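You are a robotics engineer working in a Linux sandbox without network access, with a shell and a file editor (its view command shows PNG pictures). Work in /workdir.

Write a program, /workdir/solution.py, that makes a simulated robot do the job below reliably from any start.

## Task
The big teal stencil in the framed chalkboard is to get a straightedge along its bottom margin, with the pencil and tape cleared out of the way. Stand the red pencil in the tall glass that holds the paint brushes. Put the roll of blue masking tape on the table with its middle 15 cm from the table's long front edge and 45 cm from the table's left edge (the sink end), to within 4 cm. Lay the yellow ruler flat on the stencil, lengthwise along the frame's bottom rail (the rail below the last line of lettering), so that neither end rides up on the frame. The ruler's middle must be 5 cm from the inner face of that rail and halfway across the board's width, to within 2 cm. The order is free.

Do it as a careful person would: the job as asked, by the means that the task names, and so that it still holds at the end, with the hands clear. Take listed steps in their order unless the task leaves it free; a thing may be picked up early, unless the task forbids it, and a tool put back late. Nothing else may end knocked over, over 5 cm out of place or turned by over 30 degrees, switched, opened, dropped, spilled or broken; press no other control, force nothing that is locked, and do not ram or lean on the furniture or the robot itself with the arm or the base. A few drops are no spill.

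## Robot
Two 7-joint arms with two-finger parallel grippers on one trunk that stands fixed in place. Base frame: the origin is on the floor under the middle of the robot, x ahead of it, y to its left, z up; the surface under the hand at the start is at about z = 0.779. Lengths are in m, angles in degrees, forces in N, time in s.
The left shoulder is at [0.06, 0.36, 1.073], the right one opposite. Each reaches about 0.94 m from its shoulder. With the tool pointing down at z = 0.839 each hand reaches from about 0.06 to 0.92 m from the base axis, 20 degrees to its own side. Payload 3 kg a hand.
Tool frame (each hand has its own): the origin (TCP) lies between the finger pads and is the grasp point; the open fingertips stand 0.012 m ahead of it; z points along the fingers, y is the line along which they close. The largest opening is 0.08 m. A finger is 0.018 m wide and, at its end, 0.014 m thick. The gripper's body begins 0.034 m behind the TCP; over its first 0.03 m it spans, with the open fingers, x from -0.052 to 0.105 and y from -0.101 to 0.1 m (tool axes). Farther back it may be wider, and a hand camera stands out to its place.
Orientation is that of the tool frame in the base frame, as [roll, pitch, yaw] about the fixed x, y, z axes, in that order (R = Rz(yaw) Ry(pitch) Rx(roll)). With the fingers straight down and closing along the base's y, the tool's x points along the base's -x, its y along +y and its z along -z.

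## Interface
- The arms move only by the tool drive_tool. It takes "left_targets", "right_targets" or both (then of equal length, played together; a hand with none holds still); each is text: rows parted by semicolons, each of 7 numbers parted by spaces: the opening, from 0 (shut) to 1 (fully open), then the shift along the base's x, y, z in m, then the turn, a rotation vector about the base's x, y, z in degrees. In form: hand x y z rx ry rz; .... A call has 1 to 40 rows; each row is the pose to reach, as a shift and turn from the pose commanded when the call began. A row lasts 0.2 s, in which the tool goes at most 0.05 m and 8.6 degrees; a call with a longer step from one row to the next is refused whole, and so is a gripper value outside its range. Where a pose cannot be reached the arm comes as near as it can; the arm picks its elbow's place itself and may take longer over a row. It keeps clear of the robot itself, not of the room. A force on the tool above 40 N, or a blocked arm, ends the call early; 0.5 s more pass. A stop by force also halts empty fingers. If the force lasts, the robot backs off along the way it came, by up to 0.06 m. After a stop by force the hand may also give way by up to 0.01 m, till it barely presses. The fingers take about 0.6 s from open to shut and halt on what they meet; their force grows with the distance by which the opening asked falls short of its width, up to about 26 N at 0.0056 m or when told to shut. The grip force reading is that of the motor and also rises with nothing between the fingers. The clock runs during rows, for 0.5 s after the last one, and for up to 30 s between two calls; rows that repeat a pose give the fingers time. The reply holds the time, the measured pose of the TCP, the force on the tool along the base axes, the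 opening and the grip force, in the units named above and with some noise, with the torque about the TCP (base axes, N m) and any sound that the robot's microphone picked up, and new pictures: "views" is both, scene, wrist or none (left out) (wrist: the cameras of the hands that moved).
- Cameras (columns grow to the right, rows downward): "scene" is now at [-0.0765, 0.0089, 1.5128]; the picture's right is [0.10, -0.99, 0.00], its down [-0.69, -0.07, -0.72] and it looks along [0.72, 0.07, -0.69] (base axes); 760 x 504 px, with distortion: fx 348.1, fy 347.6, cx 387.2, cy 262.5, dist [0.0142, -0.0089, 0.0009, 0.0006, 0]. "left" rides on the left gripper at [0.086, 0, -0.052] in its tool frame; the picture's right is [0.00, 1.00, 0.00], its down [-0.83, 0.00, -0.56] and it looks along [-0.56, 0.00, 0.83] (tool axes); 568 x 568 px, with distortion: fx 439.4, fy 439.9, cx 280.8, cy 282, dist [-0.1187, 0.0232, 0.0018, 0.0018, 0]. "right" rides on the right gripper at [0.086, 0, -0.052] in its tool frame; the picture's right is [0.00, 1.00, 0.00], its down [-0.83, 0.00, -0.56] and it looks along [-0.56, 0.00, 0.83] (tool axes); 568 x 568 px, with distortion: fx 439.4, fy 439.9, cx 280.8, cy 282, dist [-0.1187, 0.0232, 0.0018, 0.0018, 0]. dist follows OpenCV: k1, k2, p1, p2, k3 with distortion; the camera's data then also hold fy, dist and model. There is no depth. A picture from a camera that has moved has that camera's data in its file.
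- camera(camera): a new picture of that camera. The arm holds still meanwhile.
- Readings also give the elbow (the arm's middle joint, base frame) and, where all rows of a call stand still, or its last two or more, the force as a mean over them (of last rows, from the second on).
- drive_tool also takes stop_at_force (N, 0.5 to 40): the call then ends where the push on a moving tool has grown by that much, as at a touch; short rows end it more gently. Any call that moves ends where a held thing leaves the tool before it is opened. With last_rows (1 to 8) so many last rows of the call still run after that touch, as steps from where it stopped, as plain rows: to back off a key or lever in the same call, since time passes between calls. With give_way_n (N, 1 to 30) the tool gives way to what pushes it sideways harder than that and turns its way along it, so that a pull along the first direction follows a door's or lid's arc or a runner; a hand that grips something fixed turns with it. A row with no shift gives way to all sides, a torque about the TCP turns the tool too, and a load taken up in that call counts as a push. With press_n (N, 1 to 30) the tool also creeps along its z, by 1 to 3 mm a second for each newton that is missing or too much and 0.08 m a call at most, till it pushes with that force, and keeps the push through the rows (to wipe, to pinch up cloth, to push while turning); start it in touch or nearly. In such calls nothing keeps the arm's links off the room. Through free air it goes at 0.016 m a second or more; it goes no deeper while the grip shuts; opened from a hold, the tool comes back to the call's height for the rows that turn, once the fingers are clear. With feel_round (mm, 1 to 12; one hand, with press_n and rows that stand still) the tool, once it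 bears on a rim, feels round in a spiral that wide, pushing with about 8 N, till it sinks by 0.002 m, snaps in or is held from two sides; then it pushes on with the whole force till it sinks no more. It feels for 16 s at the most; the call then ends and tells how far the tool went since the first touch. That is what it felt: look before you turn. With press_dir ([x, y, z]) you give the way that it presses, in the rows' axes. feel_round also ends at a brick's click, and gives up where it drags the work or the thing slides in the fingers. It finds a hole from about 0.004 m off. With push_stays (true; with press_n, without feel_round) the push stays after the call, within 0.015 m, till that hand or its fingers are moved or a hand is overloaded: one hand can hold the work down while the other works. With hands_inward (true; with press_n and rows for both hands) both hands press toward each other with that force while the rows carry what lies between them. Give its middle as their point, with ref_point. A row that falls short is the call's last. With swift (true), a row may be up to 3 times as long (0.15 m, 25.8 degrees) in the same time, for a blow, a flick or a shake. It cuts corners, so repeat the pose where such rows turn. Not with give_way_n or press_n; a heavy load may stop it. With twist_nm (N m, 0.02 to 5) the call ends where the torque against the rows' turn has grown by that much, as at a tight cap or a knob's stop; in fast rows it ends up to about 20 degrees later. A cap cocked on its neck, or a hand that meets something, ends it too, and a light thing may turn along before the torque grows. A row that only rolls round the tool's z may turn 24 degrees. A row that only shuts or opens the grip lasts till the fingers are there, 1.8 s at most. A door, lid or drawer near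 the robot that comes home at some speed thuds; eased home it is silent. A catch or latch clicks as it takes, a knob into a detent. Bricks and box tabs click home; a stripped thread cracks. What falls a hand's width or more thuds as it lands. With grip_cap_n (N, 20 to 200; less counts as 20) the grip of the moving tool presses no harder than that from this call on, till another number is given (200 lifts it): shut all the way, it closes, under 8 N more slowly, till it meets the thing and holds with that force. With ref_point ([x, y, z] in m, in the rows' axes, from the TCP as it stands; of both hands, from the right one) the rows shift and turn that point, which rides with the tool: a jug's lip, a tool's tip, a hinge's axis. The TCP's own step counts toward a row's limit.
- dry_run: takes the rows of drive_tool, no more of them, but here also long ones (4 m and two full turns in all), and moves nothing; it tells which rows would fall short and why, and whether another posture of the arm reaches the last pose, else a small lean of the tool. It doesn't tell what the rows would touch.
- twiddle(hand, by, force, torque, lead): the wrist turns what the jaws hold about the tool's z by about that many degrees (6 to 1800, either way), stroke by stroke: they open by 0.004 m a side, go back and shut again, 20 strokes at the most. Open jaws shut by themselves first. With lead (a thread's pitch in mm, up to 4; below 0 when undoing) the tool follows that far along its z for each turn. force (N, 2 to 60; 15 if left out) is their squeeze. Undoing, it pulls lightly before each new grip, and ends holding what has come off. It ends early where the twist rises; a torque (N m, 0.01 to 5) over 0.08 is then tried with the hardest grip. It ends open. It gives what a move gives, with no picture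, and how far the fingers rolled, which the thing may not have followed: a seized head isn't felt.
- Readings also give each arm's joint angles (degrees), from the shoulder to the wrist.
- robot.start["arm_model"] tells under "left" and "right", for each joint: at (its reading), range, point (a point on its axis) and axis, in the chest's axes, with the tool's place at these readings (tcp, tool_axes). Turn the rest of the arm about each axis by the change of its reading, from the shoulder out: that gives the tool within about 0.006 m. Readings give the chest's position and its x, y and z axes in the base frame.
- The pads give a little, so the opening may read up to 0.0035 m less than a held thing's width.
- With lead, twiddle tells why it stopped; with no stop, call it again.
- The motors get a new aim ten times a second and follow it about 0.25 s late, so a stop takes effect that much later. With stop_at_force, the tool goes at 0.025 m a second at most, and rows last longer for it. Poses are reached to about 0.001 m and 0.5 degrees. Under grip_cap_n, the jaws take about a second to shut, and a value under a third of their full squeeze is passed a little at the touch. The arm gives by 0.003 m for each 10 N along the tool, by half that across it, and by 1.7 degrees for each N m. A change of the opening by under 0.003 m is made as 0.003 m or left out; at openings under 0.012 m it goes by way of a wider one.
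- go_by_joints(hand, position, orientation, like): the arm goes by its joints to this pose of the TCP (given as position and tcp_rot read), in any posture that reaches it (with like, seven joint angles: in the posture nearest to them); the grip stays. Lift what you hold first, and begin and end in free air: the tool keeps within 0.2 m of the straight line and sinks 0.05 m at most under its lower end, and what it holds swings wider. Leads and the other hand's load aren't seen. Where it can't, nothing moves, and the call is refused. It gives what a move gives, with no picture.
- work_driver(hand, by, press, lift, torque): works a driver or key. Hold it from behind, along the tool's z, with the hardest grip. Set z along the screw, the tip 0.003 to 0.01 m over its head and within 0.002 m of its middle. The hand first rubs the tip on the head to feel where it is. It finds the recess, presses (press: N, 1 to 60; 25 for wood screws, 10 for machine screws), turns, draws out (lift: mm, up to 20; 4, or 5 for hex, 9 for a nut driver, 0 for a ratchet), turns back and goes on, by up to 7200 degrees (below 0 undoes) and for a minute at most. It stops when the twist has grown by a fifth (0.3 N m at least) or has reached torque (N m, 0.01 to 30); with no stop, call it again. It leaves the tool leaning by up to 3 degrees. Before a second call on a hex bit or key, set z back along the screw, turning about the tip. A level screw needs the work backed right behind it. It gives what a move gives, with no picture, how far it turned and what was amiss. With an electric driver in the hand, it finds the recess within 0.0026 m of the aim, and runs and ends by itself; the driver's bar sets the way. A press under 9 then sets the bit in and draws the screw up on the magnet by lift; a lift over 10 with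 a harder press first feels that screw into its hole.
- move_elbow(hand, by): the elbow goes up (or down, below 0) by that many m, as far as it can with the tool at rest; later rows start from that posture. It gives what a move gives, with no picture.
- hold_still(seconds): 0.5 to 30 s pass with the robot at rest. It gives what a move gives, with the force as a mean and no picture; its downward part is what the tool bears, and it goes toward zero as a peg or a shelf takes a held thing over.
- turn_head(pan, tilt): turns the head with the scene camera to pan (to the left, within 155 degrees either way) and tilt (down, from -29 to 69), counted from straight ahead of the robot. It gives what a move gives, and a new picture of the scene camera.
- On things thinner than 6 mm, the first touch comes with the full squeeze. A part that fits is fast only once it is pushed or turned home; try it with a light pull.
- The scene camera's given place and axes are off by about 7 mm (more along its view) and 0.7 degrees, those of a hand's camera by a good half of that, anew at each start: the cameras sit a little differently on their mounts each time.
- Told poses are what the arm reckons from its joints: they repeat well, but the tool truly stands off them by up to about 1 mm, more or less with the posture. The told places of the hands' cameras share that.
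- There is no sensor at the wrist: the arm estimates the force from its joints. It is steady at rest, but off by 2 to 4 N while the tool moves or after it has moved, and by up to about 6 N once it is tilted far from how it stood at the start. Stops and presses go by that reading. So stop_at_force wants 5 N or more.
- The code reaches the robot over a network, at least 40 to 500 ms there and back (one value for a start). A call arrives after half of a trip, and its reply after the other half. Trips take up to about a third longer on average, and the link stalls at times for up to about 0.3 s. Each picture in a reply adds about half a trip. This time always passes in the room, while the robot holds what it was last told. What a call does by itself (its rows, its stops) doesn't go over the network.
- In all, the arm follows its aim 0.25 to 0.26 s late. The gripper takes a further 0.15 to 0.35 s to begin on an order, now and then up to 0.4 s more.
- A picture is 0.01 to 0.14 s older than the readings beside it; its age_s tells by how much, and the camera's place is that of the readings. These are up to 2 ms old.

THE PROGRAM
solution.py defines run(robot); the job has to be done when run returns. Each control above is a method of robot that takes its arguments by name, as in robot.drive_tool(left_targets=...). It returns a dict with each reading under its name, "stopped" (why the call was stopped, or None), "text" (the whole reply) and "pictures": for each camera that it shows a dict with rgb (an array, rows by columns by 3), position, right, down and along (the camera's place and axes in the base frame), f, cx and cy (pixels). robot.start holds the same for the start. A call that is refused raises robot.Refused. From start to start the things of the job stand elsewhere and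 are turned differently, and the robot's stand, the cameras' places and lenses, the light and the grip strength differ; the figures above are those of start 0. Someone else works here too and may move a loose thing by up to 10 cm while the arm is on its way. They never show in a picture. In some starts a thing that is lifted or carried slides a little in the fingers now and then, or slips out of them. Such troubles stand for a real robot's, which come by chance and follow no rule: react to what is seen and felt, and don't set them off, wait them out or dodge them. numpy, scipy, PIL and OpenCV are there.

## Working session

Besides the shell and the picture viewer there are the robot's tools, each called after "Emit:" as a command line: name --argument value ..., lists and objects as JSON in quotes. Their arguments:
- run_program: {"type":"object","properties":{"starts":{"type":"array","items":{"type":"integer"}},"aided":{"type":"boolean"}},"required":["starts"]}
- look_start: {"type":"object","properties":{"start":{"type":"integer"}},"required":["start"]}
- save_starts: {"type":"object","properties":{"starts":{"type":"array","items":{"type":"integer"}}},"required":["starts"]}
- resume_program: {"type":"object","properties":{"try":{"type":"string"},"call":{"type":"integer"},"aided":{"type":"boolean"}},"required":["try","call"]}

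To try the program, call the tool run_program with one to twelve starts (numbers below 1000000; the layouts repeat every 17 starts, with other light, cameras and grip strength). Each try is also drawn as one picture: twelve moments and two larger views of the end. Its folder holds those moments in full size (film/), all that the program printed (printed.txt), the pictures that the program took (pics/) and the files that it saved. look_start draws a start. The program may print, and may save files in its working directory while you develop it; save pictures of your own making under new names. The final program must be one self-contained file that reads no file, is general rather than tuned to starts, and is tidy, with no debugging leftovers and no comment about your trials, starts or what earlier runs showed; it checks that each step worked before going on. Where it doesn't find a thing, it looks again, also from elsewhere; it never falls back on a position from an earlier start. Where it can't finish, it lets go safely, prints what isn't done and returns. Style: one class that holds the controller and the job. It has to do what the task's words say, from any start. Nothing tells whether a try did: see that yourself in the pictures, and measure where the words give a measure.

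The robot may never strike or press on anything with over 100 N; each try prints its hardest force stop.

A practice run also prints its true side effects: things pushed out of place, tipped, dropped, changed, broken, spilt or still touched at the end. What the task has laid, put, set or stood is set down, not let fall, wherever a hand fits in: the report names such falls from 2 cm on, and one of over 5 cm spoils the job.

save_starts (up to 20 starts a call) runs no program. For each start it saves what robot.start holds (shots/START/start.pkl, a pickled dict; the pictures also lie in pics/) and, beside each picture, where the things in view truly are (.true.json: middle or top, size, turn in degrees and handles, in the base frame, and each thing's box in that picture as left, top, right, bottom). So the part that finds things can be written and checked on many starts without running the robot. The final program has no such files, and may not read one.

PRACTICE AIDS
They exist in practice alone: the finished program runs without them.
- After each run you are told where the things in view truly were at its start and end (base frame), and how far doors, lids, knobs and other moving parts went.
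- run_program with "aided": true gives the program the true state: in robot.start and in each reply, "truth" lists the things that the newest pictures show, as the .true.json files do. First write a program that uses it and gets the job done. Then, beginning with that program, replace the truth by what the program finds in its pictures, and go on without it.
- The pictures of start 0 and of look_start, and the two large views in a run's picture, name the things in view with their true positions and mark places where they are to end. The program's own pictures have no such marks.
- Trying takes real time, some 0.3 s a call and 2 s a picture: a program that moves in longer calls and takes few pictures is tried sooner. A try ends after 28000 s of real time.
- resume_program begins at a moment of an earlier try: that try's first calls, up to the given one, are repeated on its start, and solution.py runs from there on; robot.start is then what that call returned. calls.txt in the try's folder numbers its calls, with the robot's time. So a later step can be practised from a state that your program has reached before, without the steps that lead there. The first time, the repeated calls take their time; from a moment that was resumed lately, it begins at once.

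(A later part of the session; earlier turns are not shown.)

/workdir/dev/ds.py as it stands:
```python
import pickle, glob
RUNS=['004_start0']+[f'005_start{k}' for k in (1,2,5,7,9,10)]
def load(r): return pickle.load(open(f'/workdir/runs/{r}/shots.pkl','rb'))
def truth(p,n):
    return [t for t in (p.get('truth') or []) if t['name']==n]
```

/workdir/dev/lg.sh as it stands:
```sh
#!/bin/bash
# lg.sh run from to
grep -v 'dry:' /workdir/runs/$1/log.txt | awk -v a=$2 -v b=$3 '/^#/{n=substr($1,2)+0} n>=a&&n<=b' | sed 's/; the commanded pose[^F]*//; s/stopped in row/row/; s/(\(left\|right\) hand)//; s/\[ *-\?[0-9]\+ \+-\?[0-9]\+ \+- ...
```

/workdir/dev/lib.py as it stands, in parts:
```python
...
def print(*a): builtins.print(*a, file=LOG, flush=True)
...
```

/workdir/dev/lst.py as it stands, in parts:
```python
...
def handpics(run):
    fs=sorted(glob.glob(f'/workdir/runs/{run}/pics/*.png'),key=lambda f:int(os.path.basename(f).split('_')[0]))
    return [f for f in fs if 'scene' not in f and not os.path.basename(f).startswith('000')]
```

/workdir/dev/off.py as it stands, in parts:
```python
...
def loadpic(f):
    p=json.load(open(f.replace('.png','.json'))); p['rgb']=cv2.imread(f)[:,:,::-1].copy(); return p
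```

```bash
cd /workdir; grep -n 'see_eraser\|do_pencil\|see pencil\|see glass\|lower\|choose_side' runs/011_start4/log.txt | sed -n 1,60p | cut -c1-150
```

```text
43:>> see glass reach 0.25 sure 3.01 [ 0.436 -0.375  0.   ] err [-0. -0.] ang -34.0
46:>> see glass reach 0.25 sure 2.83 [ 0.436 -0.375  0.   ] err [-0. -0.] ang -34.0
65:>> lower None
83:>> lower 0.8008
91:>> lower 0.8007
111:>> lower None
117:>> lower 0.7948
130:>> see glass reach 0.25 sure 2.98 [ 0.436 -0.375  0.   ] err [-0. -0.] ang -34.0
131:>> see_eraser False
137:>> see pencil reach 0.25 sure 2.22 [  0.6811  -0.1689 -70.5   ] err [0.1 1.1] ang -70.0
141:>> see pencil reach 0.25 sure 2.18 [  0.6807  -0.1698 -70.5   ] err [-0.3  0.2] ang -70.0
149:>> lower 0.8017
156:>> choose_side 224 free 216 off 8
159:>> see glass reach 0.15 sure 2.61 [ 0.435 -0.375  0.   ] err [-1. -0.] ang -34.0
163:>> lower 0.9467
169:>> do_pencil False
172:>> see glass reach 0.25 sure 2.49 [ 0.436 -0.375  0.   ] err [-0. -0.] ang -34.0
173:>> see_eraser False
178:>> see pencil reach 0.25 sure 0.92 [   0.6557   -0.3751 -180.    ] err [212.7  -8.1] ang -140.0
183:>> see pencil reach 0.25 sure 0.81 [   0.6832   -0.3342 -180.    ] err [240.2  32.8] ang -140.0
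186:>> see pencil reach 0.25 sure -0.00 [  0.8273  -0.2939 -76.    ] err [384.3  73.1] ang -140.0
190:>> see pencil reach 0.25 sure 1.11 [   0.7457   -0.3358 -180.    ] err [302.7  31.2] ang -140.0
197:>> lower None
200:>> do_pencil False
204:>> see glass reach 0.25 sure 2.35 [ 0.436 -0.375  0.   ] err [-0. -0.] ang -34.0
205:>> see_eraser False
210:>> see pencil reach 0.25 sure 1.23 [   0.7242   -0.3358 -180.    ] err [281.2  31.2] ang -140.0
214:>> see pencil reach 0.25 sure 1.21 [   0.7186   -0.3358 -180.    ] err [275.6  31.2] ang -140.0
221:>> lower None
224:>> do_pencil False
228:>> see glass reach 0.25 sure 2.46 [ 0.436 -0.375  0.   ] err [-0. -0.] ang -34.0
229:>> see_eraser False
234:>> see pencil reach 0.25 sure 1.08 [   0.7471   -0.3358 -180.    ] err [304.1  31.2] ang -140.0
238:>> see pencil reach 0.25 sure 1.14 [   0.764    -0.3358 -180.    ] err [321.   31.2] ang -140.0
242:>> see pencil reach 0.25 sure 1.34 [   0.7247   -0.3358 -180.    ] err [281.7  31.2] ang -140.0
246:>> see pencil reach 0.25 sure 1.20 [   0.7093   -0.3358 -180.    ] err [266.3  31.2] ang -140.0
250:>> see pencil reach 0.25 sure 1.07 [   0.7124   -0.3358 -180.    ] err [269.4  31.2] ang -140.0
257:>> lower None
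260:>> do_pencil False
264:>> see glass reach 0.25 sure 2.38 [ 0.436 -0.375  0.   ] err [-0. -0.] ang -34.0
265:>> see_eraser False
270:>> see pencil reach 0.25 sure 1.14 [ 0.6964 -0.3358  0.    ] err [253.4  31.2] ang -140.0
274:>> see pencil reach 0.25 sure 1.18 [ 0.6919 -0.3358  0.    ] err [248.9  31.2] ang -140.0
281:>> lower None
284:>> do_pencil False
288:>> see glass reach 0.25 sure 2.32 [ 0.435 -0.375  0.   ] err [-1. -0.] ang -34.0
289:>> see_eraser False
294:>> see pencil reach 0.25 sure 0.98 [ 0.6981 -0.3358  0.    ] err [255.1  31.2] ang -140.0
298:>> see pencil reach 0.25 sure -0.01 [   0.8413   -0.107  -108.    ] err [398.3 260. ] ang -140.0
302:>> see pencil reach 0.25 sure -0.00 [  0.8164  -0.2401 -36.    ] err [373.4 126.9] ang -140.0
306:>> see pencil reach 0.25 sure 0.71 [   0.6806   -0.3339 -180.5   ] err [237.6  33.1] ang -140.0
312:>> see pencil reach 0.25 sure 1.01 [   0.8259   -0.3358 -180.5   ] err [382.9  31.2] ang -140.0
317:>> see pencil reach 0.25 sure 1.37 [   0.7354   -0.3358 -180.    ] err [292.4  31.2] ang -140.0
321:>> see pencil reach 0.25 sure 1.03 [   0.7798   -0.3358 -180.    ] err [336.8  31.2] ang -140.0
325:>> see pencil reach 0.25 sure 1.14 [   0.769    -0.3358 -180.    ] err [326.   31.2] ang -140.0
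332:>> lower None
335:>> do_pencil False
339:>> see glass reach 0.25 sure 2.38 [ 0.436 -0.375  0.   ] err [-0. -0.] ang -34.0
340:>> see_eraser False
345:>> see pencil reach 0.25 sure 1.07 [   0.8177   -0.3367 -180.    ] err [374.7  30.3] ang -140.0
```

```bash
cd /workdir; cat dev/lst.py dev/off.py; sed -n 160,176p runs/011_start4/log.txt | cut -c1-200; awk '/^#123 /,/^#136 /' runs/011_start0/log.txt | cut -c1-200 | head -40; ls runs
```

```text
import sys,glob,json,os
def handpics(run):
    fs=sorted(glob.glob(f'/workdir/runs/{run}/pics/*.png'),key=lambda f:int(os.path.basename(f).split('_')[0]))
    return [f for f in fs if 'scene' not in f and not os.path.basename(f).startswith('000')]
"offline helpers"
from ds import *; from job import *
import json
np.set_printoptions(precision=3,suppress=True,linewidth=220)
class R:
    Refused=ValueError
def mk():
    r=R(); r.start=pickle.load(open('/workdir/shots/0/start.pkl','rb')); return Job(r)
def prep(J,p,cam='scene',op=.08):
    J.state=dict(J.state); J.state[cam+'_grip_width']=op
    return J.shoot(cam,{'pictures':{cam:p}})
def loadpic(f):
    p=json.load(open(f.replace('.png','.json'))); p['rgb']=cv2.imread(f)[:,:,::-1].copy(); return p
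#151 224.8 r [ 0.4178 -0.3883  1.0989]  F [-1.0, 1.1, 0.3] w 0.0066 [  1 -44 -36 171  86  59  44] rel [-0.0679 -0.      0.0103] 162.0 90
#152 232.7 r [ 0.4185 -0.3893  0.96  ]  F [0.0, -1.7, 0.7] w 0.0066 [ 16  -5 -55 167  95  85  15] rel [-0.067  -0.0001  0.0104] -9.0 90
#153 236.4 r [ 0.4179 -0.3891  0.9467] stopped in row 14 (right hand): TOUCH; the commanded pose now lies on the row's  F [0.6, -0.7, 0.3] w 0.0066 [ 16   1 -55 166  97  90  13] rel [-0.0677 -0.0003  
>> lower 0.9467
   now pencil [0.425, -0.382, 0.879] -> [0.441, -0.371, 0.877] -146.0 78 t 238.0
#154 238.0 r [ 0.4179 -0.3891  0.9468]  F [-0.2, -0.3, -1.4] w 0.0156 [ 16   1 -55 167  97  89  13] 
   now pencil [0.441, -0.371, 0.877] -> [0.443, -0.367, 0.876] -140.0 75 t 240.5
#155 240.5 r [ 0.4175 -0.3887  1.0987]  F [-0.9, -0.8, -0.4] w 0.0156 [  1 -45 -36 171  86  59  44] 
#156 244.6 r [ 0.3808 -0.4276  1.1392]  F [0.5, 1.1, 1.4] w 0.0156 [-38 -46  20 146  15  78 110] 
>> do_pencil False
#158 250.0 r [ 0.4916 -0.3741  1.0995]  F [0.0, 0.6, 1.5] w 0.0796 [-10  -5   8 118   0  93  -2] 
#159 picture 27 right
>> see glass reach 0.25 sure 2.49 [ 0.436 -0.375  0.   ] err [-0. -0.] ang -34.0
>> see_eraser False
>> see_free_side 210
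   dry: right hand would fall short: row 2 (row 2: the arm is stretched; short by 0.036 m and 0.0 degrees; no clear posture reaches the last pose from here; it does wit
#162 254.6 r [ 0.6676 -0.171   1.0991]  F [0.5, -0.7, 1.6] w 0.0796 [ 4 24 16 81 -2 87 19] 
002_start0
003_start0
004_start0
005_start1
005_start10
005_start2
005_start5
005_start7
005_start9
006_start0
007_start5
008_start0
009_start0
009_start1
009_start5
009_start7
010_start1
010_start11
010_start12
010_start13
010_start14
010_start15
010_start16
010_start3
010_start4
010_start6
010_start8
010_start9
011_start0
011_start10
011_start12
011_start14
011_start2
011_start4
011_start6
011_start8
```

```bash
cd /workdir/dev; cat > t_er.py <<'E'
from off import *; from lst import *
fs=handpics('011_start4'); f=fs[26]; print(f); p=loadpic(f)
im=cv2.imread(f); f2=fs[28]
crop=cv2.resize(im[200:360,200:360],(568,568),interpolation=cv2.INTER_CUBIC)
cv2.imwrite('a.png',np.hstack([im,crop,cv2.imread(fs[30])]))
E
python t_er.py; grep -n -B3 -A14 "fell short" ../runs/011_start0/log.txt | head -50 | cut -c1-200
```

```text
/workdir/runs/011_start4/pics/189_right.png
136->> see pencil reach 0.25 sure 2.27 [  0.7298  -0.1197 -70.    ] err [-1.2  0.3] ang -70.0
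137-   dry: right hand would fall short: row 1 (row 1: the arm is stretched; short by 0.072 m and 26.0 degrees; no clear posture reaches the last pose from here)
138-#133 149.3 r [ 0.7305 -0.103   1.0994]  F [0.7, -0.6, -0.8] w 0.0799 [ 18  67  22   6 -18 117  22] 
139:SETBACK do_pencil RuntimeError('the right hand fell short of its aim') t 149.3
140-   dry: right hand would fall short: row 1, 2 (row 1: joint 4 at its end (1 is at the shoulder); short by 0.223 m and 7.0 degrees; another posture of the arm reaches th
141-   dry: right hand would fall short: row 1, 2 (row 1: joint 4 at its end (1 is at the shoulder); short by 0.235 m and 1.0 degrees; another posture of the arm reaches th
142-   dry: right hand would fall short: row 1, 2 (row 1: joint 4 at its end (1 is at the shoulder); short by 0.247 m and 5.0 degrees; another posture of the arm reaches th
143-   dry: right hand would fall short: row 1, 2 (row 1: joint 4 at its end (1 is at the shoulder); short by 0.266 m and 12.0 degrees; another posture of the arm reaches t
144-#138 150.6 r [ 0.7305 -0.105   1.1002]  F [0.1, 0.2, -0.1] w 0.0799 [ 18  67  22   6 -18 117  22] 
145:SETBACK do_pencil RuntimeError('the right hand fell short of its aim') t 150.6
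146-   dry: right hand would fall short: row 1, 2 (row 1: joint 4 at its end (1 is at the shoulder); short by 0.222 m and 7.0 degrees; another posture of the arm reaches th
147-   dry: right hand would fall short: row 1, 2 (row 1: joint 4 at its end (1 is at the shoulder); short by 0.234 m and 1.0 degrees; another posture of the arm reaches th
148-   dry: right hand would fall short: row 1, 2 (row 1: joint 4 at its end (1 is at the shoulder); short by 0.247 m and 5.0 degrees; another posture of the arm reaches th
149-   dry: right hand would fall short: row 1, 2 (row 1: joint 4 at its end (1 is at the shoulder); short by 0.265 m and 12.0 degrees; another posture of the arm reaches t
150-#143 152.4 r [ 0.7306 -0.1062  1.1016]  F [0.9, -1.4, -2.5] w 0.0799 [ 17  66  30   8 -25 117  22] 
151:SETBACK do_pencil RuntimeError('the right hand fell short of its aim') t 152.4
152-   dry: right hand would fall short: row 1, 2 (row 1: joint 4 at its end (1 is at the shoulder); short by 0.22 m and 7.0 degrees; another posture of the arm reaches the
153-   dry: right hand would fall short: row 1, 2 (row 1: joint 4 at its end (1 is at the shoulder); short by 0.233 m and 1.0 degrees; another posture of the arm reaches th
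154-   dry: right hand would fall short: row 1, 2 (row 1: joint 4 at its end (1 is at the shoulder); short by 0.245 m and 5.0 degrees; another posture of the arm reaches th
155-   dry: right hand would fall short: row 1, 2 (row 1: joint 4 at its end (1 is at the shoulder); short by 0.264 m and 12.0 degrees; another posture of the arm reaches t
156-#148 153.5 r [ 0.7294 -0.1085  1.1021]  F [1.9, 0.4, -2.4] w 0.0799 [ 17  67  35   6 -30 118  22] 
157:SETBACK do_pencil RuntimeError('the right hand fell short of its aim') t 153.5
158-   dry: right hand would fall short: row 1, 2 (row 1: joint 4 at its end (1 is at the shoulder); short by 0.22 m and 7.0 degrees; another posture of the arm reaches the
159-   dry: right hand would fall short: row 1, 2 (row 1: joint 4 at its end (1 is at the shoulder); short by 0.232 m and 1.0 degrees; another posture of the arm reaches th
160-   dry: right hand would fall short: row 1, 2 (row 1: joint 4 at its end (1 is at the shoulder); short by 0.245 m and 5.0 degrees; another posture of the arm reaches th
161-   dry: right hand would fall short: row 1, 2 (row 1: joint 4 at its end (1 is at the shoulder); short by 0.264 m and 13.0 degrees; another posture of the arm reaches t
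162-#153 154.5 r [ 0.7296 -0.1107  1.1028]  F [1.7, 0.5, -2.0] w 0.0799 [ 17  67  39   6 -34 118  22] 
163:SETBACK do_pencil RuntimeError('the right hand fell short of its aim') t 154.5
164-   dry: right hand would fall short: row 1, 2 (row 1: joint 4 at its end (1 is at the shoulder); short by 0.22 m and 7.0 degrees; another posture of the arm reaches the
165-   dry: right hand would fall short: row 1, 2 (row 1: joint 4 at its end (1 is at the shoulder); short by 0.231 m and 1.0 degrees; another posture of the arm reaches th
166-   dry: right hand would fall short: row 1, 2 (row 1: joint 4 at its end (1 is at the shoulder); short by 0.244 m and 5.0 degrees; another posture of the arm reaches th
167-   dry: right hand would fall short: row 1, 2 (row 1: joint 4 at its end (1 is at the shoulder); short by 0.263 m and 13.0 degrees; another posture of the arm reaches t
168-#158 155.6 r [ 0.7285 -0.112   1.1043]  F [0.8, -0.1, -1.7] w 0.0799 [ 17  67  44   5 -39 118  22] 
169:SETBACK do_pencil RuntimeError('the right hand fell short of its aim') t 155.6
170-   dry: right hand would fall short: row 1, 2 (row 1: joint 4 at its end (1 is at the shoulder); short by 0.219 m and 7.0 degrees; another posture of the arm reaches th
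171-   dry: right hand would fall short: row 1, 2 (row 1: joint 4 at its end (1 is at the shoulder); short by 0.231 m and 1.0 degrees; another posture of the arm reaches th
172-   dry: right hand would fall short: row 1, 2 (row 1: joint 4 at its end (1 is at the shoulder); short by 0.243 m and 5.0 degrees; another posture of the arm reaches th
173-   dry: right hand would fall short: row 1, 2 (row 1: joint 4 at its end (1 is at the shoulder); short by 0.262 m and 12.0 degrees; another posture of the arm reaches t
174-#163 156.8 r [ 0.7287 -0.1128  1.1039]  F [0.5, 0.6, -2.3] w 0.0799 [ 17  67  44   5 -39 119  22] 
175:SETBACK do_pencil RuntimeError('the right hand fell short of its aim') t 156.8
176-   dry: right hand would fall short: row 1, 2 (row 1: joint 4 at its end (1 is at the shoulder); short by 0.219 m and 7.0 degrees; another posture of the arm reaches th
177-   dry: right hand would fall short: row 1, 2 (row 1: joint 4 at its end (1 is at the shoulder); short by 0.231 m and 1.0 degrees; another posture of the arm reaches th
178-   dry: right hand would fall short: row 1, 2 (row 1: joint 4 at its end (1 is at the shoulder); short by 0.243 m and 5.0 degrees; another posture of the arm reaches th
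179-   dry: right hand would fall short: row 1, 2 (row 1: joint 4 at its end (1 is at the shoulder); short by 0.262 m and 13.0 degrees; another posture of the arm reaches t
180-#168 157.9 r [ 0.7288 -0.1147  1.1049]  F [1.1, 0.1, -2.1] w 0.0799 [ 16  67  50   6 -44 119  22] 
181:SETBACK do_pencil RuntimeError('the right hand fell short of its aim') t 157.9
182-   dry: right hand would fall short: row 1, 2 (row 1: joint 4 at its end (1 is at the shoulder); short by 0.218 m and 7.0 degrees; another posture of the arm reaches th
183-   dry: right hand would fall short: row 1, 2 (row 1: joint 4 at its end (1 is at the shoulder); short by 0.23 m and 1.0 degrees; another posture of the arm reaches the
184-   dry: right hand would fall short: row 1, 2 (row 1: joint 4 at its end (1 is at the shoulder); short by 0.242 m and 5.0 degrees; another posture of the arm reaches th
185-   dry: right hand would fall short: row 1, 2 (row 1: joint 4 at its end (1 is at the shoulder); short by 0.261 m and 13.0 degrees; another posture of the arm reaches t
```

View /workdir/dev/a.png

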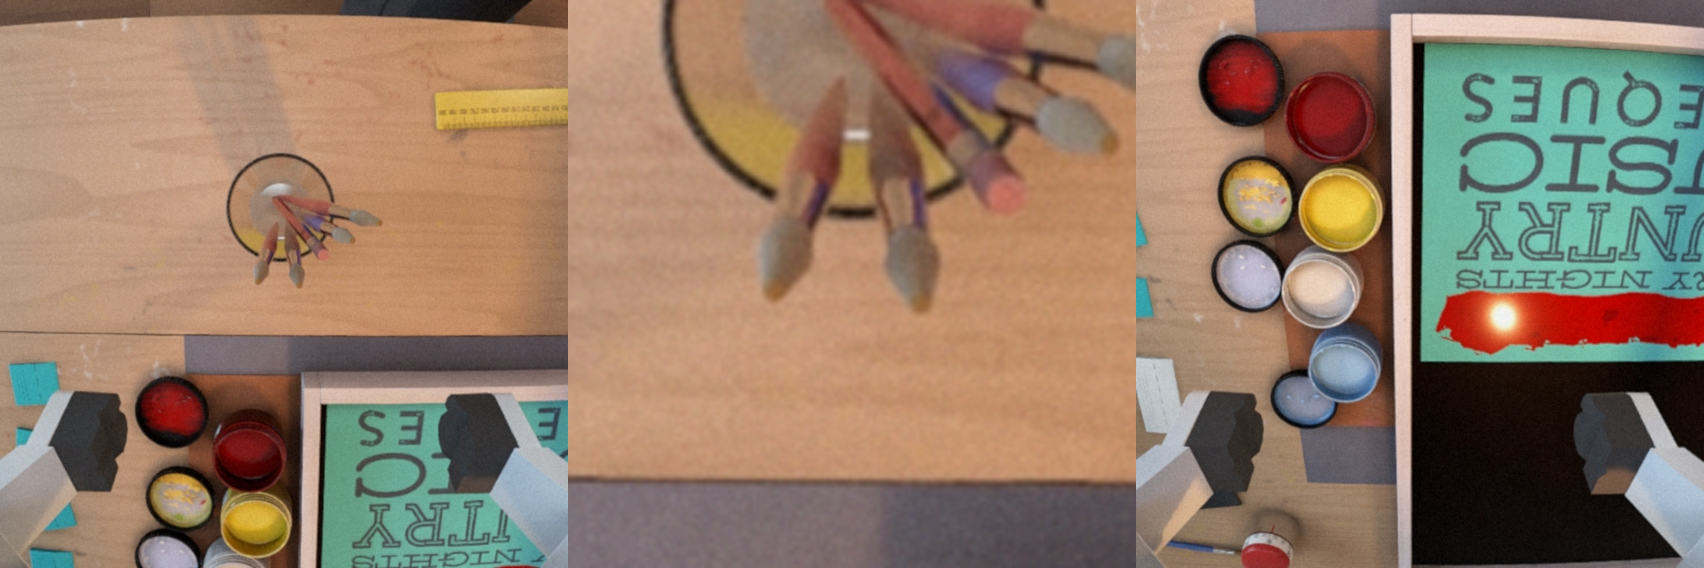

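```bash
cd /workdir/dev; cat kin.py | head -50; python - <<'E'
import pickle,numpy as np
s=pickle.load(open('/workdir/shots/0/start.pkl','rb'))
m=s['arm_model']['left']
print(m if not isinstance(m,dict) else {k:v for k,v in m.items()})
print([k for k in s])
E
grep -c 'fell short' ../runs/010_*/log.txt
```

```text
import numpy as np
from scipy.spatial.transform import Rotation as Rot
def skew(a): return np.array([[0,-a[2],a[1]],[a[2],0,-a[0]],[-a[1],a[0],0]])
class Arm:
    def __init__(s, start, hand):
        m=start['arm_model'][hand]; c=np.array(start['chest position'])
        s.q0=np.radians(m['at']); s.lim=np.radians(m['range']); s.pt=np.array(m['point'])+c; s.ax=np.array(m['axis']); s.ax/=np.linalg.norm(s.ax,axis=1)[:,None]
        s.tcp=np.array(m['tcp'])+c; s.R=np.array(m['tool_axes']).T; s.K=np.array([skew(a) for a in s.ax]); s.K2=s.K@s.K
    def fk(s,q):
        "q: (n,7)"
        n=len(q); R=np.tile(np.eye(3),(n,1,1)); t=np.zeros((n,3)); P=[];A=[]
        for j in range(7):
            P.append(R@s.pt[j]+t); A.append(R@s.ax[j]); d=(q[:,j]-s.q0[j])[:,None,None]
            R=R@(np.eye(3)+np.sin(d)*s.K[j]+(1-np.cos(d))*s.K2[j]); t=P[-1]-R@s.pt[j]
        return R@s.tcp+t, R@s.R, np.stack(P,1), np.stack(A,1)
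    def ik(s,p,R,q,it=60,margin=np.radians(8)):
        for _ in range(it):
            x,Rx,P,A=s.fk(q)
            e=np.c_[p-x,0.3*Rot.from_matrix(R@Rx.transpose(0,2,1)).as_rotvec()]
            J=np.concatenate([np.cross(A,x[:,None]-P),0.3*A],2).transpose(0,2,1)
            dq=(J.transpose(0,2,1)@np.linalg.solve(J@J.transpose(0,2,1)+1e-3*np.eye(6),e[...,None]))[...,0]
            dq/=np.maximum(1,np.abs(dq).max(1)/0.4)[:,None]
            q=np.clip(q+dq,s.lim[:,0]+margin,s.lim[:,1]-margin)
        return q,np.linalg.norm(e,axis=1)
{'at': [14.09, 2.82, 5.31, 95.29, -0.24, 81.84, 19.45], 'range': [[-164.0, 164.0], [-99.0, 99.0], [-164.0, 164.0], [6.0, 174.0], [-164.0, 164.0], [-33.0, 179.0], [-209.0, 119.0]], 'point': [[0.06, 0.36, 0.0], [0.06, 0.36, 0.0], [0.0751, 0.3562, 0.3156], [0.1528, 0.3288, 0.3116], [0.5224, 0.1989, 0.3391], [0.5224, 0.1989, 0.3391], [0.6055, 0.1696, 0.2322]], 'axis': [[0.0, 0.0, -1.0], [0.2434, 0.9699, 0.0], [-0.0477, 0.012, -0.9988], [0.3319, 0.9433, -0.0045], [-0.9337, 0.3292, 0.1409], [0.3325, 0.9431, -0.0004], [-0.0009, 0.0007, 1.0]], 'slides': [False, False, False, False, False, False, False], 'tcp': [0.6056, 0.1695, 0.1322], 'tool_axes': [[-1.0, -0.0005, -0.0009], [-0.0005, 1.0, -0.0007], [0.0009, -0.0007, -1.0]]}
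['stopped', 'text', 'time_s', 'left_position', 'left_tcp_rot', 'left_contact_force', 'left_ft_torque', 'left_grip_width', 'left_finger_force', 'left_joint angles', 'left_elbow', 'right_position', 'right_tcp_rot', 'right_contact_force', 'right_ft_torque', 'right_grip_width', 'right_finger_force', 'right_joint angles', 'right_elbow', 'chest position', 'chest axes', 'head pan, tilt', 'pictures', 'arm_model']
../runs/010_start1/log.txt:0
../runs/010_start11/log.txt:0
../runs/010_start12/log.txt:0
../runs/010_start13/log.txt:0
../runs/010_start14/log.txt:0
../runs/010_start15/log.txt:0
../runs/010_start16/log.txt:0
../runs/010_start3/log.txt:0
../runs/010_start4/log.txt:0
../runs/010_start6/log.txt:0
../runs/010_start8/log.txt:0
../runs/010_start9/log.txt:3
```

```bash
cd /workdir; for s in 6 10 4 12 14 2; do echo "== $s"; awk '/DROP ruler/{f=1} f' runs/011_start$s/log.txt | grep -v 'dry:' | grep 'rel \|DROP\|SETBACK\|do_ruler T\|now' | sed 's/; the commanded pose[^F]*//; s/stopped in row/row/; s/(\(left\|right\) hand)//; s/\[ *-\?[0-9]\+ \+-\?[0-9]\+ \+-\?[0-9]\+ \+-\?[0-9]\+ \+-\?[0-9]\+ \+-\?[0-9]\+ \+-\?[0-9]\+\]//; s/F \[[^]]*\]//' | cut -c1-130 | grep -v 'fell short' | head -24; done; grep -h ' \[ *0\.40[0-9]* \+-\?0\.5[78][0-9]* \+1\.1[89]' runs/010_start1/log.txt | cut -c1-120 | head -8
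```

```text
== 6
DROP ruler at 0.021 -> inward 0.062 across 0.001 z 0.79 -89.0 0 # 184
#184 237.6 l [ 0.6589 -0.0502  0.9097]   w 0.0  rel [0.001  0.0089 0.1196] -89.0 0
SETBACK do_ruler RuntimeError('the ruler is not in the fingers') t 237.6
#195 254.2 l [ 0.6675 -0.0484  0.8008] row 8 : TOUCH w 0.045  
#198 257.9 l [ 0.6672 -0.0477  0.8205]   w 0.0328  rel [-0.0013  0.0008  0.0115] -89.0 0
#200 258.9 l [ 0.6587 -0.0501  0.821 ]   w 0.0328  rel [-0.0009  0.0012  0.012 ] -90.0 1
#201 260.1 l [ 0.6587 -0.0501  0.8086]   w 0.0328  rel [-0.0009  0.0013  0.0116] -90.0 0
#202 262.9 l [ 0.6594 -0.0506  0.8016] row 11 : TOUCH w 0.0328  rel [-0.0004  0.0006  0.0116] -90.0 0
#203 263.6 l [ 0.6595 -0.0496  0.8036]   w 0.0328  rel [-0.0004  0.0005  0.0116] -90.0 0
>> do_ruler True
>> do_ruler True
== 10
DROP ruler at 0.003 -> inward 0.043 across 0.003 z 0.79 -95.0 180 # 184
#184 264.5 l [ 0.709  -0.1027  0.91  ]   w 0.0  rel [ 0.0034 -0.011   0.12  ] -95.0 180
SETBACK do_ruler RuntimeError('the ruler is not in the fingers') t 264.5
#214 300.3 l [0.7066 0.0182 0.8014] row 9 : TOUCH w 0.0449  
#217 304.2 l [0.7062 0.019  0.8194]   w 0.033  rel [-0.1183 -0.0001  0.0138] -94.0 180
#219 305.4 l [0.7086 0.0171 0.82  ]   w 0.033  rel [-0.1181  0.001   0.0142] -90.0 179
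#220 306.7 l [0.7093 0.0176 0.8087]   w 0.033  rel [-0.1186  0.0003  0.0139] -90.0 179
#221 309.6 l [0.7094 0.0164 0.8021] row 10 : TOUCH w 0.033  rel [-0.1184  0.0002  0.0125] -90.0 180
#222 310.5 l [0.7093 0.0164 0.8041]   w 0.033  rel [-0.1184  0.0003  0.0123] -90.0 180
>> do_ruler True
>> do_ruler True
== 4
DROP ruler at 0.018 -> inward 0.019 across -0.001 z 0.79 -90.0 0 # 446
#446 711.8 l [ 0.6227 -0.1006  0.9107]   w 0.0  rel [-0.0002  0.0005  0.1207] -90.0 0
SETBACK do_ruler RuntimeError('the ruler is not in the fingers') t 711.8
#533 851.3 l [ 0.6259 -0.1026  0.8042] row 5 : TOUCH w 0.0  
#551 877.1 l [ 0.6777 -0.1026  0.8019] row 8 : TOUCH w 0.0449  
SETBACK do_ruler RuntimeError('the ruler is not in the fingers') t 883.6
#568 904.1 l [ 0.6725 -0.1024  0.8018] row 7 : TOUCH w 0.0449  
#571 908.5 l [ 0.6718 -0.1021  0.8193]   w 0.0331  rel [-0.0008  0.0002  0.0123] -90.0 0
#573 910.0 l [ 0.6595 -0.0998  0.8196]   w 0.0331  rel [-0.0012 -0.0005  0.0126] -90.0 1
#574 911.5 l [ 0.6595 -0.1008  0.8106]   w 0.0331  rel [-0.0012 -0.0005  0.0126] -90.0 0
#575 914.9 l [ 0.6595 -0.1003  0.8022] row 13 : TOUCH w 0.0331  rel [-0.0007 -0.0005  0.0122] -90.0 0
#576 916.0 l [ 0.6592 -0.0997  0.8047]   w 0.0331  rel [-0.0013 -0.0002  0.0127] -90.0 0
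#683 1091.4 r [ 0.6804 -0.3258  0.8142] row 16 : TOUCH w 0.0  
>> do_ruler True
#899 1456.3 r [ 0.6967 -0.3258  0.829 ] row 13 : TOUCH w 0.0  
>> do_ruler True
== 12
DROP ruler at 0.020 -> inward 0.020 across -0.001 z 0.79 -91.0 0 # 181
#181 233.9 l [ 0.6258 -0.0511  0.91  ]   w 0.0  rel [-0.0009 -0.0002  0.12  ] -91.0 0
SETBACK do_ruler RuntimeError('the ruler is not in the fingers') t 233.9
#504 648.5 l [ 0.6258 -0.0507  0.8037] row 6 : TOUCH w 0.0  
#522 666.9 l [ 0.6769 -0.0523  0.8017] row 8 : TOUCH w 0.0449  
#525 669.9 l [ 0.6767 -0.0523  0.8202]   w 0.0328  rel [-0.0007  0.0003  0.0122] -90.0 0
#527 670.7 l [ 0.6592 -0.0507  0.8195]   w 0.0328  rel [-0.0013  0.0008  0.0125] -90.0 0
#528 671.9 l [ 0.6595 -0.0514  0.8092]   w 0.0328  rel [-0.0006  0.0005  0.0122] -90.0 0
#529 674.7 l [ 0.6603 -0.0512  0.8019] row 11 : TOUCH w 0.0328  rel [-0.0008  0.0007  0.0119] -90.0 0
#530 675.4 l [ 0.6601 -0.0502  0.8037]   w 0.0328  rel [-0.0008  0.0009  0.0117] -90.0 0
>> do_ruler True
== 14
DROP ruler at 0.007 -> inward 0.033 across 0.001 z 0.79 -91.0 0 # 173
#173 225.9 l [ 0.6602 -0.0503  0.9106]   w 0.0  rel [ 0.0011 -0.0208  0.1207] -91.0 0
SETBACK do_ruler RuntimeError('the ruler is not in the fingers') t 225.9
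#467 612.5 l [ 0.6398 -0.0477  0.8047] row 6 : TOUCH w 0.0  
#485 632.5 l [ 0.6809 -0.0478  0.8024] row 9 : TOUCH w 0.045  
SETBACK do_ruler RuntimeError('the left hand was stopped: row 1 : the force on the tool passed its limit at 44 N (the readings are
#548 709.7 l [ 0.6288 -0.0478  0.8047] row 7 : TOUCH w 0.0  
#565 730.3 l [ 0.6781 -0.0475  0.8023] row 8 : TOUCH w 0.0447  
#568 733.5 l [ 0.6775 -0.0476  0.8216]   w 0.0327  rel [-0.0023 -0.0005  0.0126] -90.0 0
#570 734.5 l [ 0.6603 -0.0508  0.8215]   w 0.0327  rel [-0.0022 -0.0003  0.0125] -90.0 1
#571 735.9 l [ 0.6603 -0.0505  0.808 ]   w 0.0327  rel [-0.0026 -0.0003  0.012 ] -90.0 1
#572 738.4 l [ 0.6611 -0.0513  0.8027] row 9 : TOUCH w 0.0327  rel [-0.0017 -0.0011  0.0127] -90.0 0
#573 739.2 l [ 0.6602 -0.0511  0.8043]   w 0.0327  rel [-0.002  -0.0001  0.0123] -90.0 1
>> do_ruler True
== 2
DROP ruler at 0.002 -> inward 0.032 across 0.000 z 0.79 -91.0 180 # 183
#183 285.6 l [ 0.5586 -0.0517  0.9104]   w 0.0  rel [0.0008 0.0294 0.1204] -91.0 180
SETBACK do_ruler RuntimeError('the ruler is not in the fingers') t 285.6
#487 751.5 l [ 0.5857 -0.0512  0.8044] row 7 : TOUCH w 0.0  
#504 775.2 l [ 0.6319 -0.0529  0.8021] row 7 : TOUCH w 0.0449  
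#507 778.9 l [ 0.6308 -0.053   0.8207]   w 0.0328  rel [-0.     -0.0008  0.0117] -90.0 180
#509 780.3 l [ 0.6107 -0.0506  0.8205]   w 0.0328  rel [-0.0005 -0.0007  0.0125] -90.0 180
#510 781.7 l [ 0.6109 -0.0508  0.8087]   w 0.0328  rel [-0.0002  0.0001  0.0117] -90.0 180
#511 784.9 l [ 0.6115 -0.0509  0.802 ] row 12 : TOUCH w 0.0328  rel [-0.0001 -0.0005  0.012 ] -90.0 180
#512 785.9 l [ 0.6103 -0.0511  0.8041]   w 0.0328  rel [ 0.0001 -0.0003  0.0121] -90.0 180
>> do_ruler True
#1 3.6 l [0.4002 0.5789 1.1887]  F [0.1, -1.4, -0.6] w 0.0799 [ -7 -30 -20 129 -10  80 -23] 
#38 51.4 l [0.4004 0.5807 1.1896]  F [0.3, -0.6, 0.1] w 0.0799 [ -6 -30 -22 129 -11  80 -23] 
#43 60.1 r [ 0.401  -0.5783  1.1896]  F [1.4, 1.7, -0.6] w 0.0799 [  5 -33 -30 129 -16  82 -18] 
#72 96.1 l [0.4013 0.5797 1.1891]  F [-0.7, 0.2, -0.3] w 0.0795 [ -6 -30 -22 129 -11  80 -23] 
#105 154.3 r [ 0.4003 -0.5805  1.1889]  F [0.8, 1.2, 0.5] w 0.0799 [  9 -34 -32 129 -18  82 -17] 
#144 212.9 l [0.4001 0.5797 1.1893]  F [-0.8, -0.5, -1.3] w 0.0799 [ -7 -30 -20 129 -10  80 -23] 
#148 218.7 r [ 0.4004 -0.5805  1.1891]  F [0.7, -0.1, -0.9] w 0.0799 [  7 -34 -32 128 -17  82 -17] 
#153 227.2 l [0.4001 0.5809 1.1888]  F [0.5, -1.3, -1.3] w 0.0799 [ -9 -30 -20 129  -9  80 -24] 
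```

```bash
cd /workdir; dev/lg.sh 011_start4 530 566; echo; dev/lg.sh 011_start14 465 497
```

```text
#530 842.9 l [ 0.626  -0.1022  1.0987]  F [-1.6, -1.5, -0.9] w 0.0  
#531 845.0 l [ 0.6271 -0.1025  0.872 ]  F [-1.0, -1.2, 0.2] w 0.0  
#532 849.0 l [ 0.6254 -0.1022  0.8089]  F [-0.9, -2.0, -1.1] w 0.0  
#533 851.3 l [ 0.6259 -0.1026  0.8042] row 5 : TOUCHF [-2.2, -1.1, 1.0] w 0.0  
>> lower 0.8042
   MOVED ruler [0.625, -0.102, 0.79] -> [0.679, -0.103, 0.79] -90.0 0 t 854.0
#534 854.0 l [ 0.6802 -0.1038  0.8041]  F [-3.2, -0.9, 5.5] w 0.0  
#535 855.7 l [ 0.6803 -0.1018  0.884 ]  F [-1.9, 0.1, -1.1] w 0.0  
>> draw_clear ruler
>> do_ruler False
#536 858.0 l [ 0.6791 -0.1013  1.0907]  F [-1.5, -0.8, -0.8] w 0.0  
#539 860.1 l [ 0.6124 -0.1024  1.0978]  F [-1.9, -1.5, -0.9] w 0.08  
>> see ruler reach 0.25 sure 1.82 [  0.6787  -0.1022 -90.5   ] err [-0.3  0.8] ang -90.0
#544 863.4 l [ 0.5971 -0.1015  1.0991]  F [-1.4, -0.9, 0.6] w 0.08  
>> see ruler reach 0.25 sure 1.78 [  0.677   -0.1022 -90.5   ] err [-2.   0.8] ang -90.0
>> choose_hand ('left', array([0, 0, 0]))
#547 868.2 l [ 0.6761 -0.1013  1.0987]  F [-2.2, -1.4, 0.0] w 0.0449  
#548 870.6 l [ 0.6783 -0.1034  0.852 ]  F [-0.5, -1.3, 0.2] w 0.0449  
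>> see_close ruler reach 0 sure 3.17 [  0.677   -0.1022 -90.5   ] err [-2.   0.8] ang -90.0
#550 874.5 l [ 0.6766 -0.1023  0.8068]  F [-1.5, -0.6, 0.5] w 0.0449  
#551 877.1 l [ 0.6777 -0.1026  0.8019] row 8 : TOUCHF [-1.0, -2.4, 1.8] w 0.0449  
>> lower 0.8019
#552 878.1 l [ 0.6774 -0.1025  0.802 ]  F [-1.0, -1.5, 0.2] w 0.0449  
#553 879.3 l [ 0.6773 -0.1023  0.8035]  F [-0.3, -0.4, -0.7] w 0.0449  
   MOVED ruler [0.679, -0.103, 0.79] -> [0.674, -0.103, 0.79] -90.0 0 t 880.8
#554 880.8 l [ 0.6778 -0.1026  0.804 ] row 2 : the force on the tool passed its limit at 40 N (th F [-1.8, -1.6, 1.4] w 0.0207  
#555 881.9 l [ 0.6776 -0.1023  0.8053]  F [-1.2, -1.6, -0.9] w 0.0  
#556 883.6 l [ 0.6776 -0.1023  0.8058]  F [-1.1, -1.8, -0.8] w 0.0449  
SETBACK do_ruler RuntimeError('the ruler is not in the fingers') t 883.6
#557 886.4 l [ 0.6762 -0.1019  1.0989]  F [-1.2, -0.3, -2.1] w 0.0449  
#561 891.2 l [ 0.5977 -0.1029  1.0993]  F [-1.5, -0.4, -1.0] w 0.08  
>> see ruler reach 0.25 sure 1.80 [  0.6727  -0.1023 -90.5   ] err [-0.3  0.7] ang -90.0
>> choose_hand ('left', array([0, 0, 0]))
#564 895.8 l [ 0.672  -0.1021  1.0992]  F [-2.5, -0.3, 0.4] w 0.0449  
#565 898.1 l [ 0.6739 -0.1029  0.8508]  F [-3.5, -0.5, -0.7] w 0.0449  
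>> see_close ruler reach 0 sure 3.21 [  0.6727  -0.1023 -90.5   ] err [-0.3  0.7] ang -90.0

#465 606.6 l [ 0.6407 -0.0475  0.8712]  F [0.5, 0.5, -0.8] w 0.0  
#466 610.4 l [ 0.6392 -0.0484  0.8095]  F [1.2, -0.9, -1.5] w 0.0  
#467 612.5 l [ 0.6398 -0.0477  0.8047] row 6 : TOUCHF [1.0, -1.0, -0.3] w 0.0  
>> lower 0.8047
   MOVED ruler [0.64, -0.049, 0.79] -> [0.681, -0.05, 0.79] -91.0 0 t 614.5
#468 614.5 l [ 0.6817 -0.0485  0.8045]  F [-0.9, -1.2, 5.9] w 0.0  
#469 615.9 l [ 0.6812 -0.0475  0.884 ]  F [0.6, -1.2, -0.8] w 0.0  
>> draw_clear ruler
>> do_ruler False
#470 617.7 l [ 0.6812 -0.0478  1.0989]  F [1.2, -1.2, -2.3] w 0.0  
#473 619.4 l [ 0.6265 -0.0481  1.0998]  F [1.3, -1.3, -1.7] w 0.0798  
>> see ruler reach 0.25 sure 1.82 [  0.6806  -0.0476 -91.    ] err [0.6 1.4] ang -91.0
#478 621.0 l [ 0.5998 -0.0475  1.0986]  F [1.0, 1.2, -1.7] w 0.0798  
>> see ruler reach 0.25 sure 1.81 [  0.6806  -0.0476 -91.    ] err [0.6 1.4] ang -91.0
>> choose_hand ('left', array([0, 0, 0]))
#481 624.8 l [ 0.6794 -0.0476  1.0989]  F [1.7, -0.5, -1.4] w 0.045  
#482 626.9 l [ 0.6815 -0.0471  0.851 ]  F [0.6, -1.3, -1.4] w 0.045  
>> see_close ruler reach 0 sure 3.14 [  0.6806  -0.0476 -91.    ] err [0.6 1.4] ang -91.0
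#484 630.1 l [ 0.6806 -0.0477  0.8071]  F [0.9, -0.4, -0.8] w 0.045  
#485 632.5 l [ 0.6809 -0.0478  0.8024] row 9 : TOUCHF [1.4, -1.1, -0.9] w 0.045  
>> lower 0.8024
#486 633.4 l [ 0.6801 -0.0479  0.8024]  F [1.6, -0.1, -0.9] w 0.045  
#487 634.2 l [ 0.6803 -0.0476  0.8038]  F [1.2, -0.4, -0.8] w 0.045  
   MOVED ruler [0.68, -0.049, 0.79] -> [0.662, -0.049, 0.795] -91.0 16 t 635.5
#488 635.5 l [ 0.6825 -0.0481  0.8117] row 1 : the force on the tool passed its limit at 50 N (th F [1.2, -1.2, 0.4] w 0.0  
   MOVED ruler [0.662, -0.049, 0.795] -> [0.625, -0.048, 0.79] -91.0 0 t 636.1
#489 636.1 l [ 0.6826 -0.0489  0.8092] row 1 : the force on the tool passed its limit at 44 N (th F [1.1, -1.9, -1.4] w 0.0  
SETBACK do_ruler RuntimeError('the left hand was stopped: row 1 : the force on the tool passed its limit at 44 N (the readings are from after the stop)
#490 638.3 l [ 0.6821 -0.049   1.0995]  F [0.2, -1.3, -1.9] w 0.0  
#494 642.0 l [ 0.6016 -0.0477  1.0989]  F [0.9, -0.5, -1.5] w 0.0795  
>> see ruler reach 0.25 sure 1.69 [  0.6298  -0.048  -91.5   ] err [4.8 0. ] ang -91.0
```

```bash
cd /workdir; cat > dev/t_ease.py <<'E'
import re,glob,sys
for f in sorted(glob.glob('/workdir/runs/%s_*/log.txt'%sys.argv[1])):
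    L=[l for l in open(f) if l[0]=='#' and 'picture' not in l and ' F [' in l or l.startswith('>> lower')]
    P=lambda l:(float(re.search(r'\[([^\]]*)\]',l).group(1).split()[2]),float(re.search(r' w ([\d.]+)',l).group(1)),float(re.search(r'F \[([^\]]*)\]',l).group(1).split(',')[2]),'limit' in l)
    for i,l in enumerate(L):
        if l.startswith('>> lower') and 'None' not in l:
            z,w,F,_=P(L[i-1])
            if not (.04<w<.047 or .02<w<.024): continue
            seq=[]
            for m in L[i+1:i+6]:
                if m[0]!='#': break
                z2,w2,F2,lim=P(m); seq.append(f'{(z2-z)*1000:+.1f}'+(f'(w {w2*1000:.1f}{" LIMIT" if lim else ""})' if abs(w2-w)>.003 else ''))
                if abs(w2-w)>.003: break
            print(f.split('/')[3],'ruler' if w>.03 else 'pencil',L[i-1].split()[2],z,*seq)
E
python dev/t_ease.py '0[01][019]' | grep ruler
```

```text
009_start0 ruler l 0.7914 +1.0 +1.0(w 32.9)
009_start1 ruler l 0.7912 +1.4 +1.3(w 32.9)
009_start1 ruler l 0.7912 +1.2 +1.1(w 32.9)
009_start1 ruler l 0.7913 +1.1 +1.0(w 32.9)
009_start5 ruler l 0.7917 +0.8 +0.7(w 32.7)
009_start7 ruler l 0.7916 +0.2 +2.0 +2.7(w 0.0)
009_start7 ruler l 0.7913 +1.0 +1.0(w 33.0)
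010_start1 ruler l 0.7913 +1.2 +1.1(w 32.9)
010_start11 ruler l 0.7912 +1.2 +1.1(w 32.8)
010_start12 ruler l 0.7912 +1.0 +1.0(w 32.8)
010_start13 ruler l 0.7912 +0.8 +0.8(w 32.9)
010_start13 ruler l 0.7913 +1.2 +1.1(w 32.9)
010_start13 ruler l 0.7913 +1.1 +1.0(w 32.9)
010_start14 ruler l 0.792 +1.0 +1.0(w 32.7)
010_start15 ruler l 0.7913 +1.2 +1.2(w 32.8)
010_start15 ruler l 0.8016 +1.6 +0.8(w 32.8)
010_start15 ruler l 0.8019 +1.1 +2.1(w 0.0)
010_start15 ruler l 0.802 +0.8 +0.7(w 32.8)
010_start15 ruler l 0.8016 +0.0 +1.3 +2.4(w 0.0 LIMIT)
010_start15 ruler l 0.8019 +1.2 +1.2(w 32.8)
010_start15 ruler l 0.8018 +0.2 +1.0 +1.4(w 32.8)
010_start15 ruler l 0.8019 +1.2 +0.5(w 32.8)
010_start15 ruler l 0.802 +0.9 +1.9(w 0.0)
010_start15 ruler l 0.8017 +0.0 +1.4 +2.0(w 0.0)
010_start15 ruler l 0.8019 +0.5 +3.9(w 0.0)
010_start15 ruler l 0.8016 +1.1 +0.6(w 32.8)
010_start15 ruler l 0.8017 +1.0 +1.1(w 32.8)
010_start15 ruler l 0.8019 +1.1 +0.8(w 32.8)
010_start15 ruler l 0.8018 +1.0 +1.1(w 2.9 LIMIT)
010_start16 ruler l 0.7913 +1.3 +1.3(w 32.9)
010_start3 ruler l 0.7914 +1.3 +1.0(w 32.5)
010_start3 ruler l 0.7914 +1.1 +1.2(w 32.5)
010_start4 ruler l 0.7916 +0.5 +0.4(w 33.1)
010_start6 ruler l 0.7908 +1.1 +0.9(w 32.8)
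010_start8 ruler l 0.792 +1.0 +0.7(w 33.0)
010_start9 ruler l 0.7915 +0.9 +0.7(w 32.9)
011_start10 ruler l 0.7911 +1.3 +1.2(w 33.0)
011_start10 ruler l 0.8014 +1.1 +1.1(w 33.0)
011_start12 ruler l 0.7912 +1.1 +1.2(w 32.8)
011_start12 ruler l 0.8017 +0.7 +0.9(w 32.8)
011_start14 ruler l 0.7917 +1.1 +1.1(w 32.7)
011_start14 ruler l 0.8024 +0.0 +1.4 +9.3(w 0.0 LIMIT)
011_start14 ruler l 0.8023 +1.2 +0.8(w 32.7)
011_start2 ruler l 0.7918 +1.2 +1.2(w 32.8)
011_start2 ruler l 0.8021 +0.5 +0.2(w 32.8)
011_start4 ruler l 0.7915 +1.2 +1.0(w 33.1)
011_start4 ruler l 0.8019 +0.1 +1.6 +2.1(w 20.7 LIMIT)
011_start4 ruler l 0.8018 +1.2 +0.5(w 33.1)
011_start6 ruler l 0.7908 +1.2 +1.1(w 32.8)
011_start6 ruler l 0.8008 +1.1 +1.0(w 32.8)
011_start8 ruler l 0.7918 +1.1 +1.0(w 33.0)
011_start8 ruler l 0.7918 +1.3 +1.2(w 33.0)
```

```bash
cd /workdir; cat > dev/t_sc.py <<'E'
import re,glob,sys,numpy as np
for thing in ('pencil','ruler','tape','glass'):
  for fn in ('see','see_close'):
    T=[];F=[]
    for f in sorted(glob.glob('/workdir/runs/%s_*/log.txt'%sys.argv[1])):
        for l in open(f):
            m=re.match(r'>> %s %s reach \S+ sure (\S+) .* err \[([^\]]*)\]'%(fn,thing),l)
            if m:
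                e=np.hypot(*map(float,m.group(2).split())); (T if e<25 else F).append((float(m.group(1)),f.split('/')[3]))
    T.sort();F.sort(reverse=True)
    print(fn,thing,'true',len(T),T[:6],'\n    false',len(F),F[:4])
E
python dev/t_sc.py '0[01][019]'
```

```text
see pencil true 81 [(0.9, '009_start1'), (0.92, '009_start1'), (0.96, '009_start1'), (0.98, '009_start1'), (1.0, '009_start1'), (1.0, '009_start1')] 
    false 95 [(1.4, '011_start4'), (1.39, '011_start4'), (1.39, '011_start4'), (1.38, '011_start4')]
see_close pencil true 20 [(1.79, '011_start8'), (1.82, '010_start8'), (1.85, '010_start12'), (2.29, '010_start9'), (2.29, '011_start12'), (2.45, '010_start3')] 
    false 0 []
see ruler true 276 [(1.21, '009_start0'), (1.24, '009_start0'), (1.26, '009_start0'), (1.26, '009_start7'), (1.26, '009_start7'), (1.27, '009_start0')] 
    false 2 [(1.27, '009_start0'), (1.15, '009_start1')]
see_close ruler true 51 [(0.02, '010_start15'), (0.19, '010_start15'), (0.26, '010_start15'), (2.18, '011_start10'), (2.37, '011_start6'), (3.07, '010_start13')] 
    false 6 [(3.35, '010_start15'), (3.28, '010_start1'), (3.08, '010_start3'), (3.05, '011_start4')]
see tape true 167 [(1.28, '009_start0'), (1.34, '009_start5'), (1.39, '009_start1'), (1.48, '009_start7'), (2.47, '011_start6'), (2.53, '011_start12')] 
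    false 0 []
see_close tape true 36 [(0.66, '010_start9'), (1.58, '010_start13'), (1.65, '010_start13'), (1.76, '011_start6'), (1.78, '010_start4'), (1.79, '010_start14')] 
    false 19 [(1.0, '010_start15'), (1.0, '010_start15'), (0.99, '010_start15'), (0.99, '010_start15')]
see glass true 170 [(1.55, '009_start5'), (1.62, '009_start5'), (1.65, '009_start5'), (1.67, '009_start5'), (1.78, '010_start12'), (1.86, '010_start12')] 
    false 67 [(1.34, '009_start1'), (1.32, '009_start1'), (1.31, '009_start1'), (1.3, '009_start1')]
see_close glass true 0 [] 
    false 0 []
```

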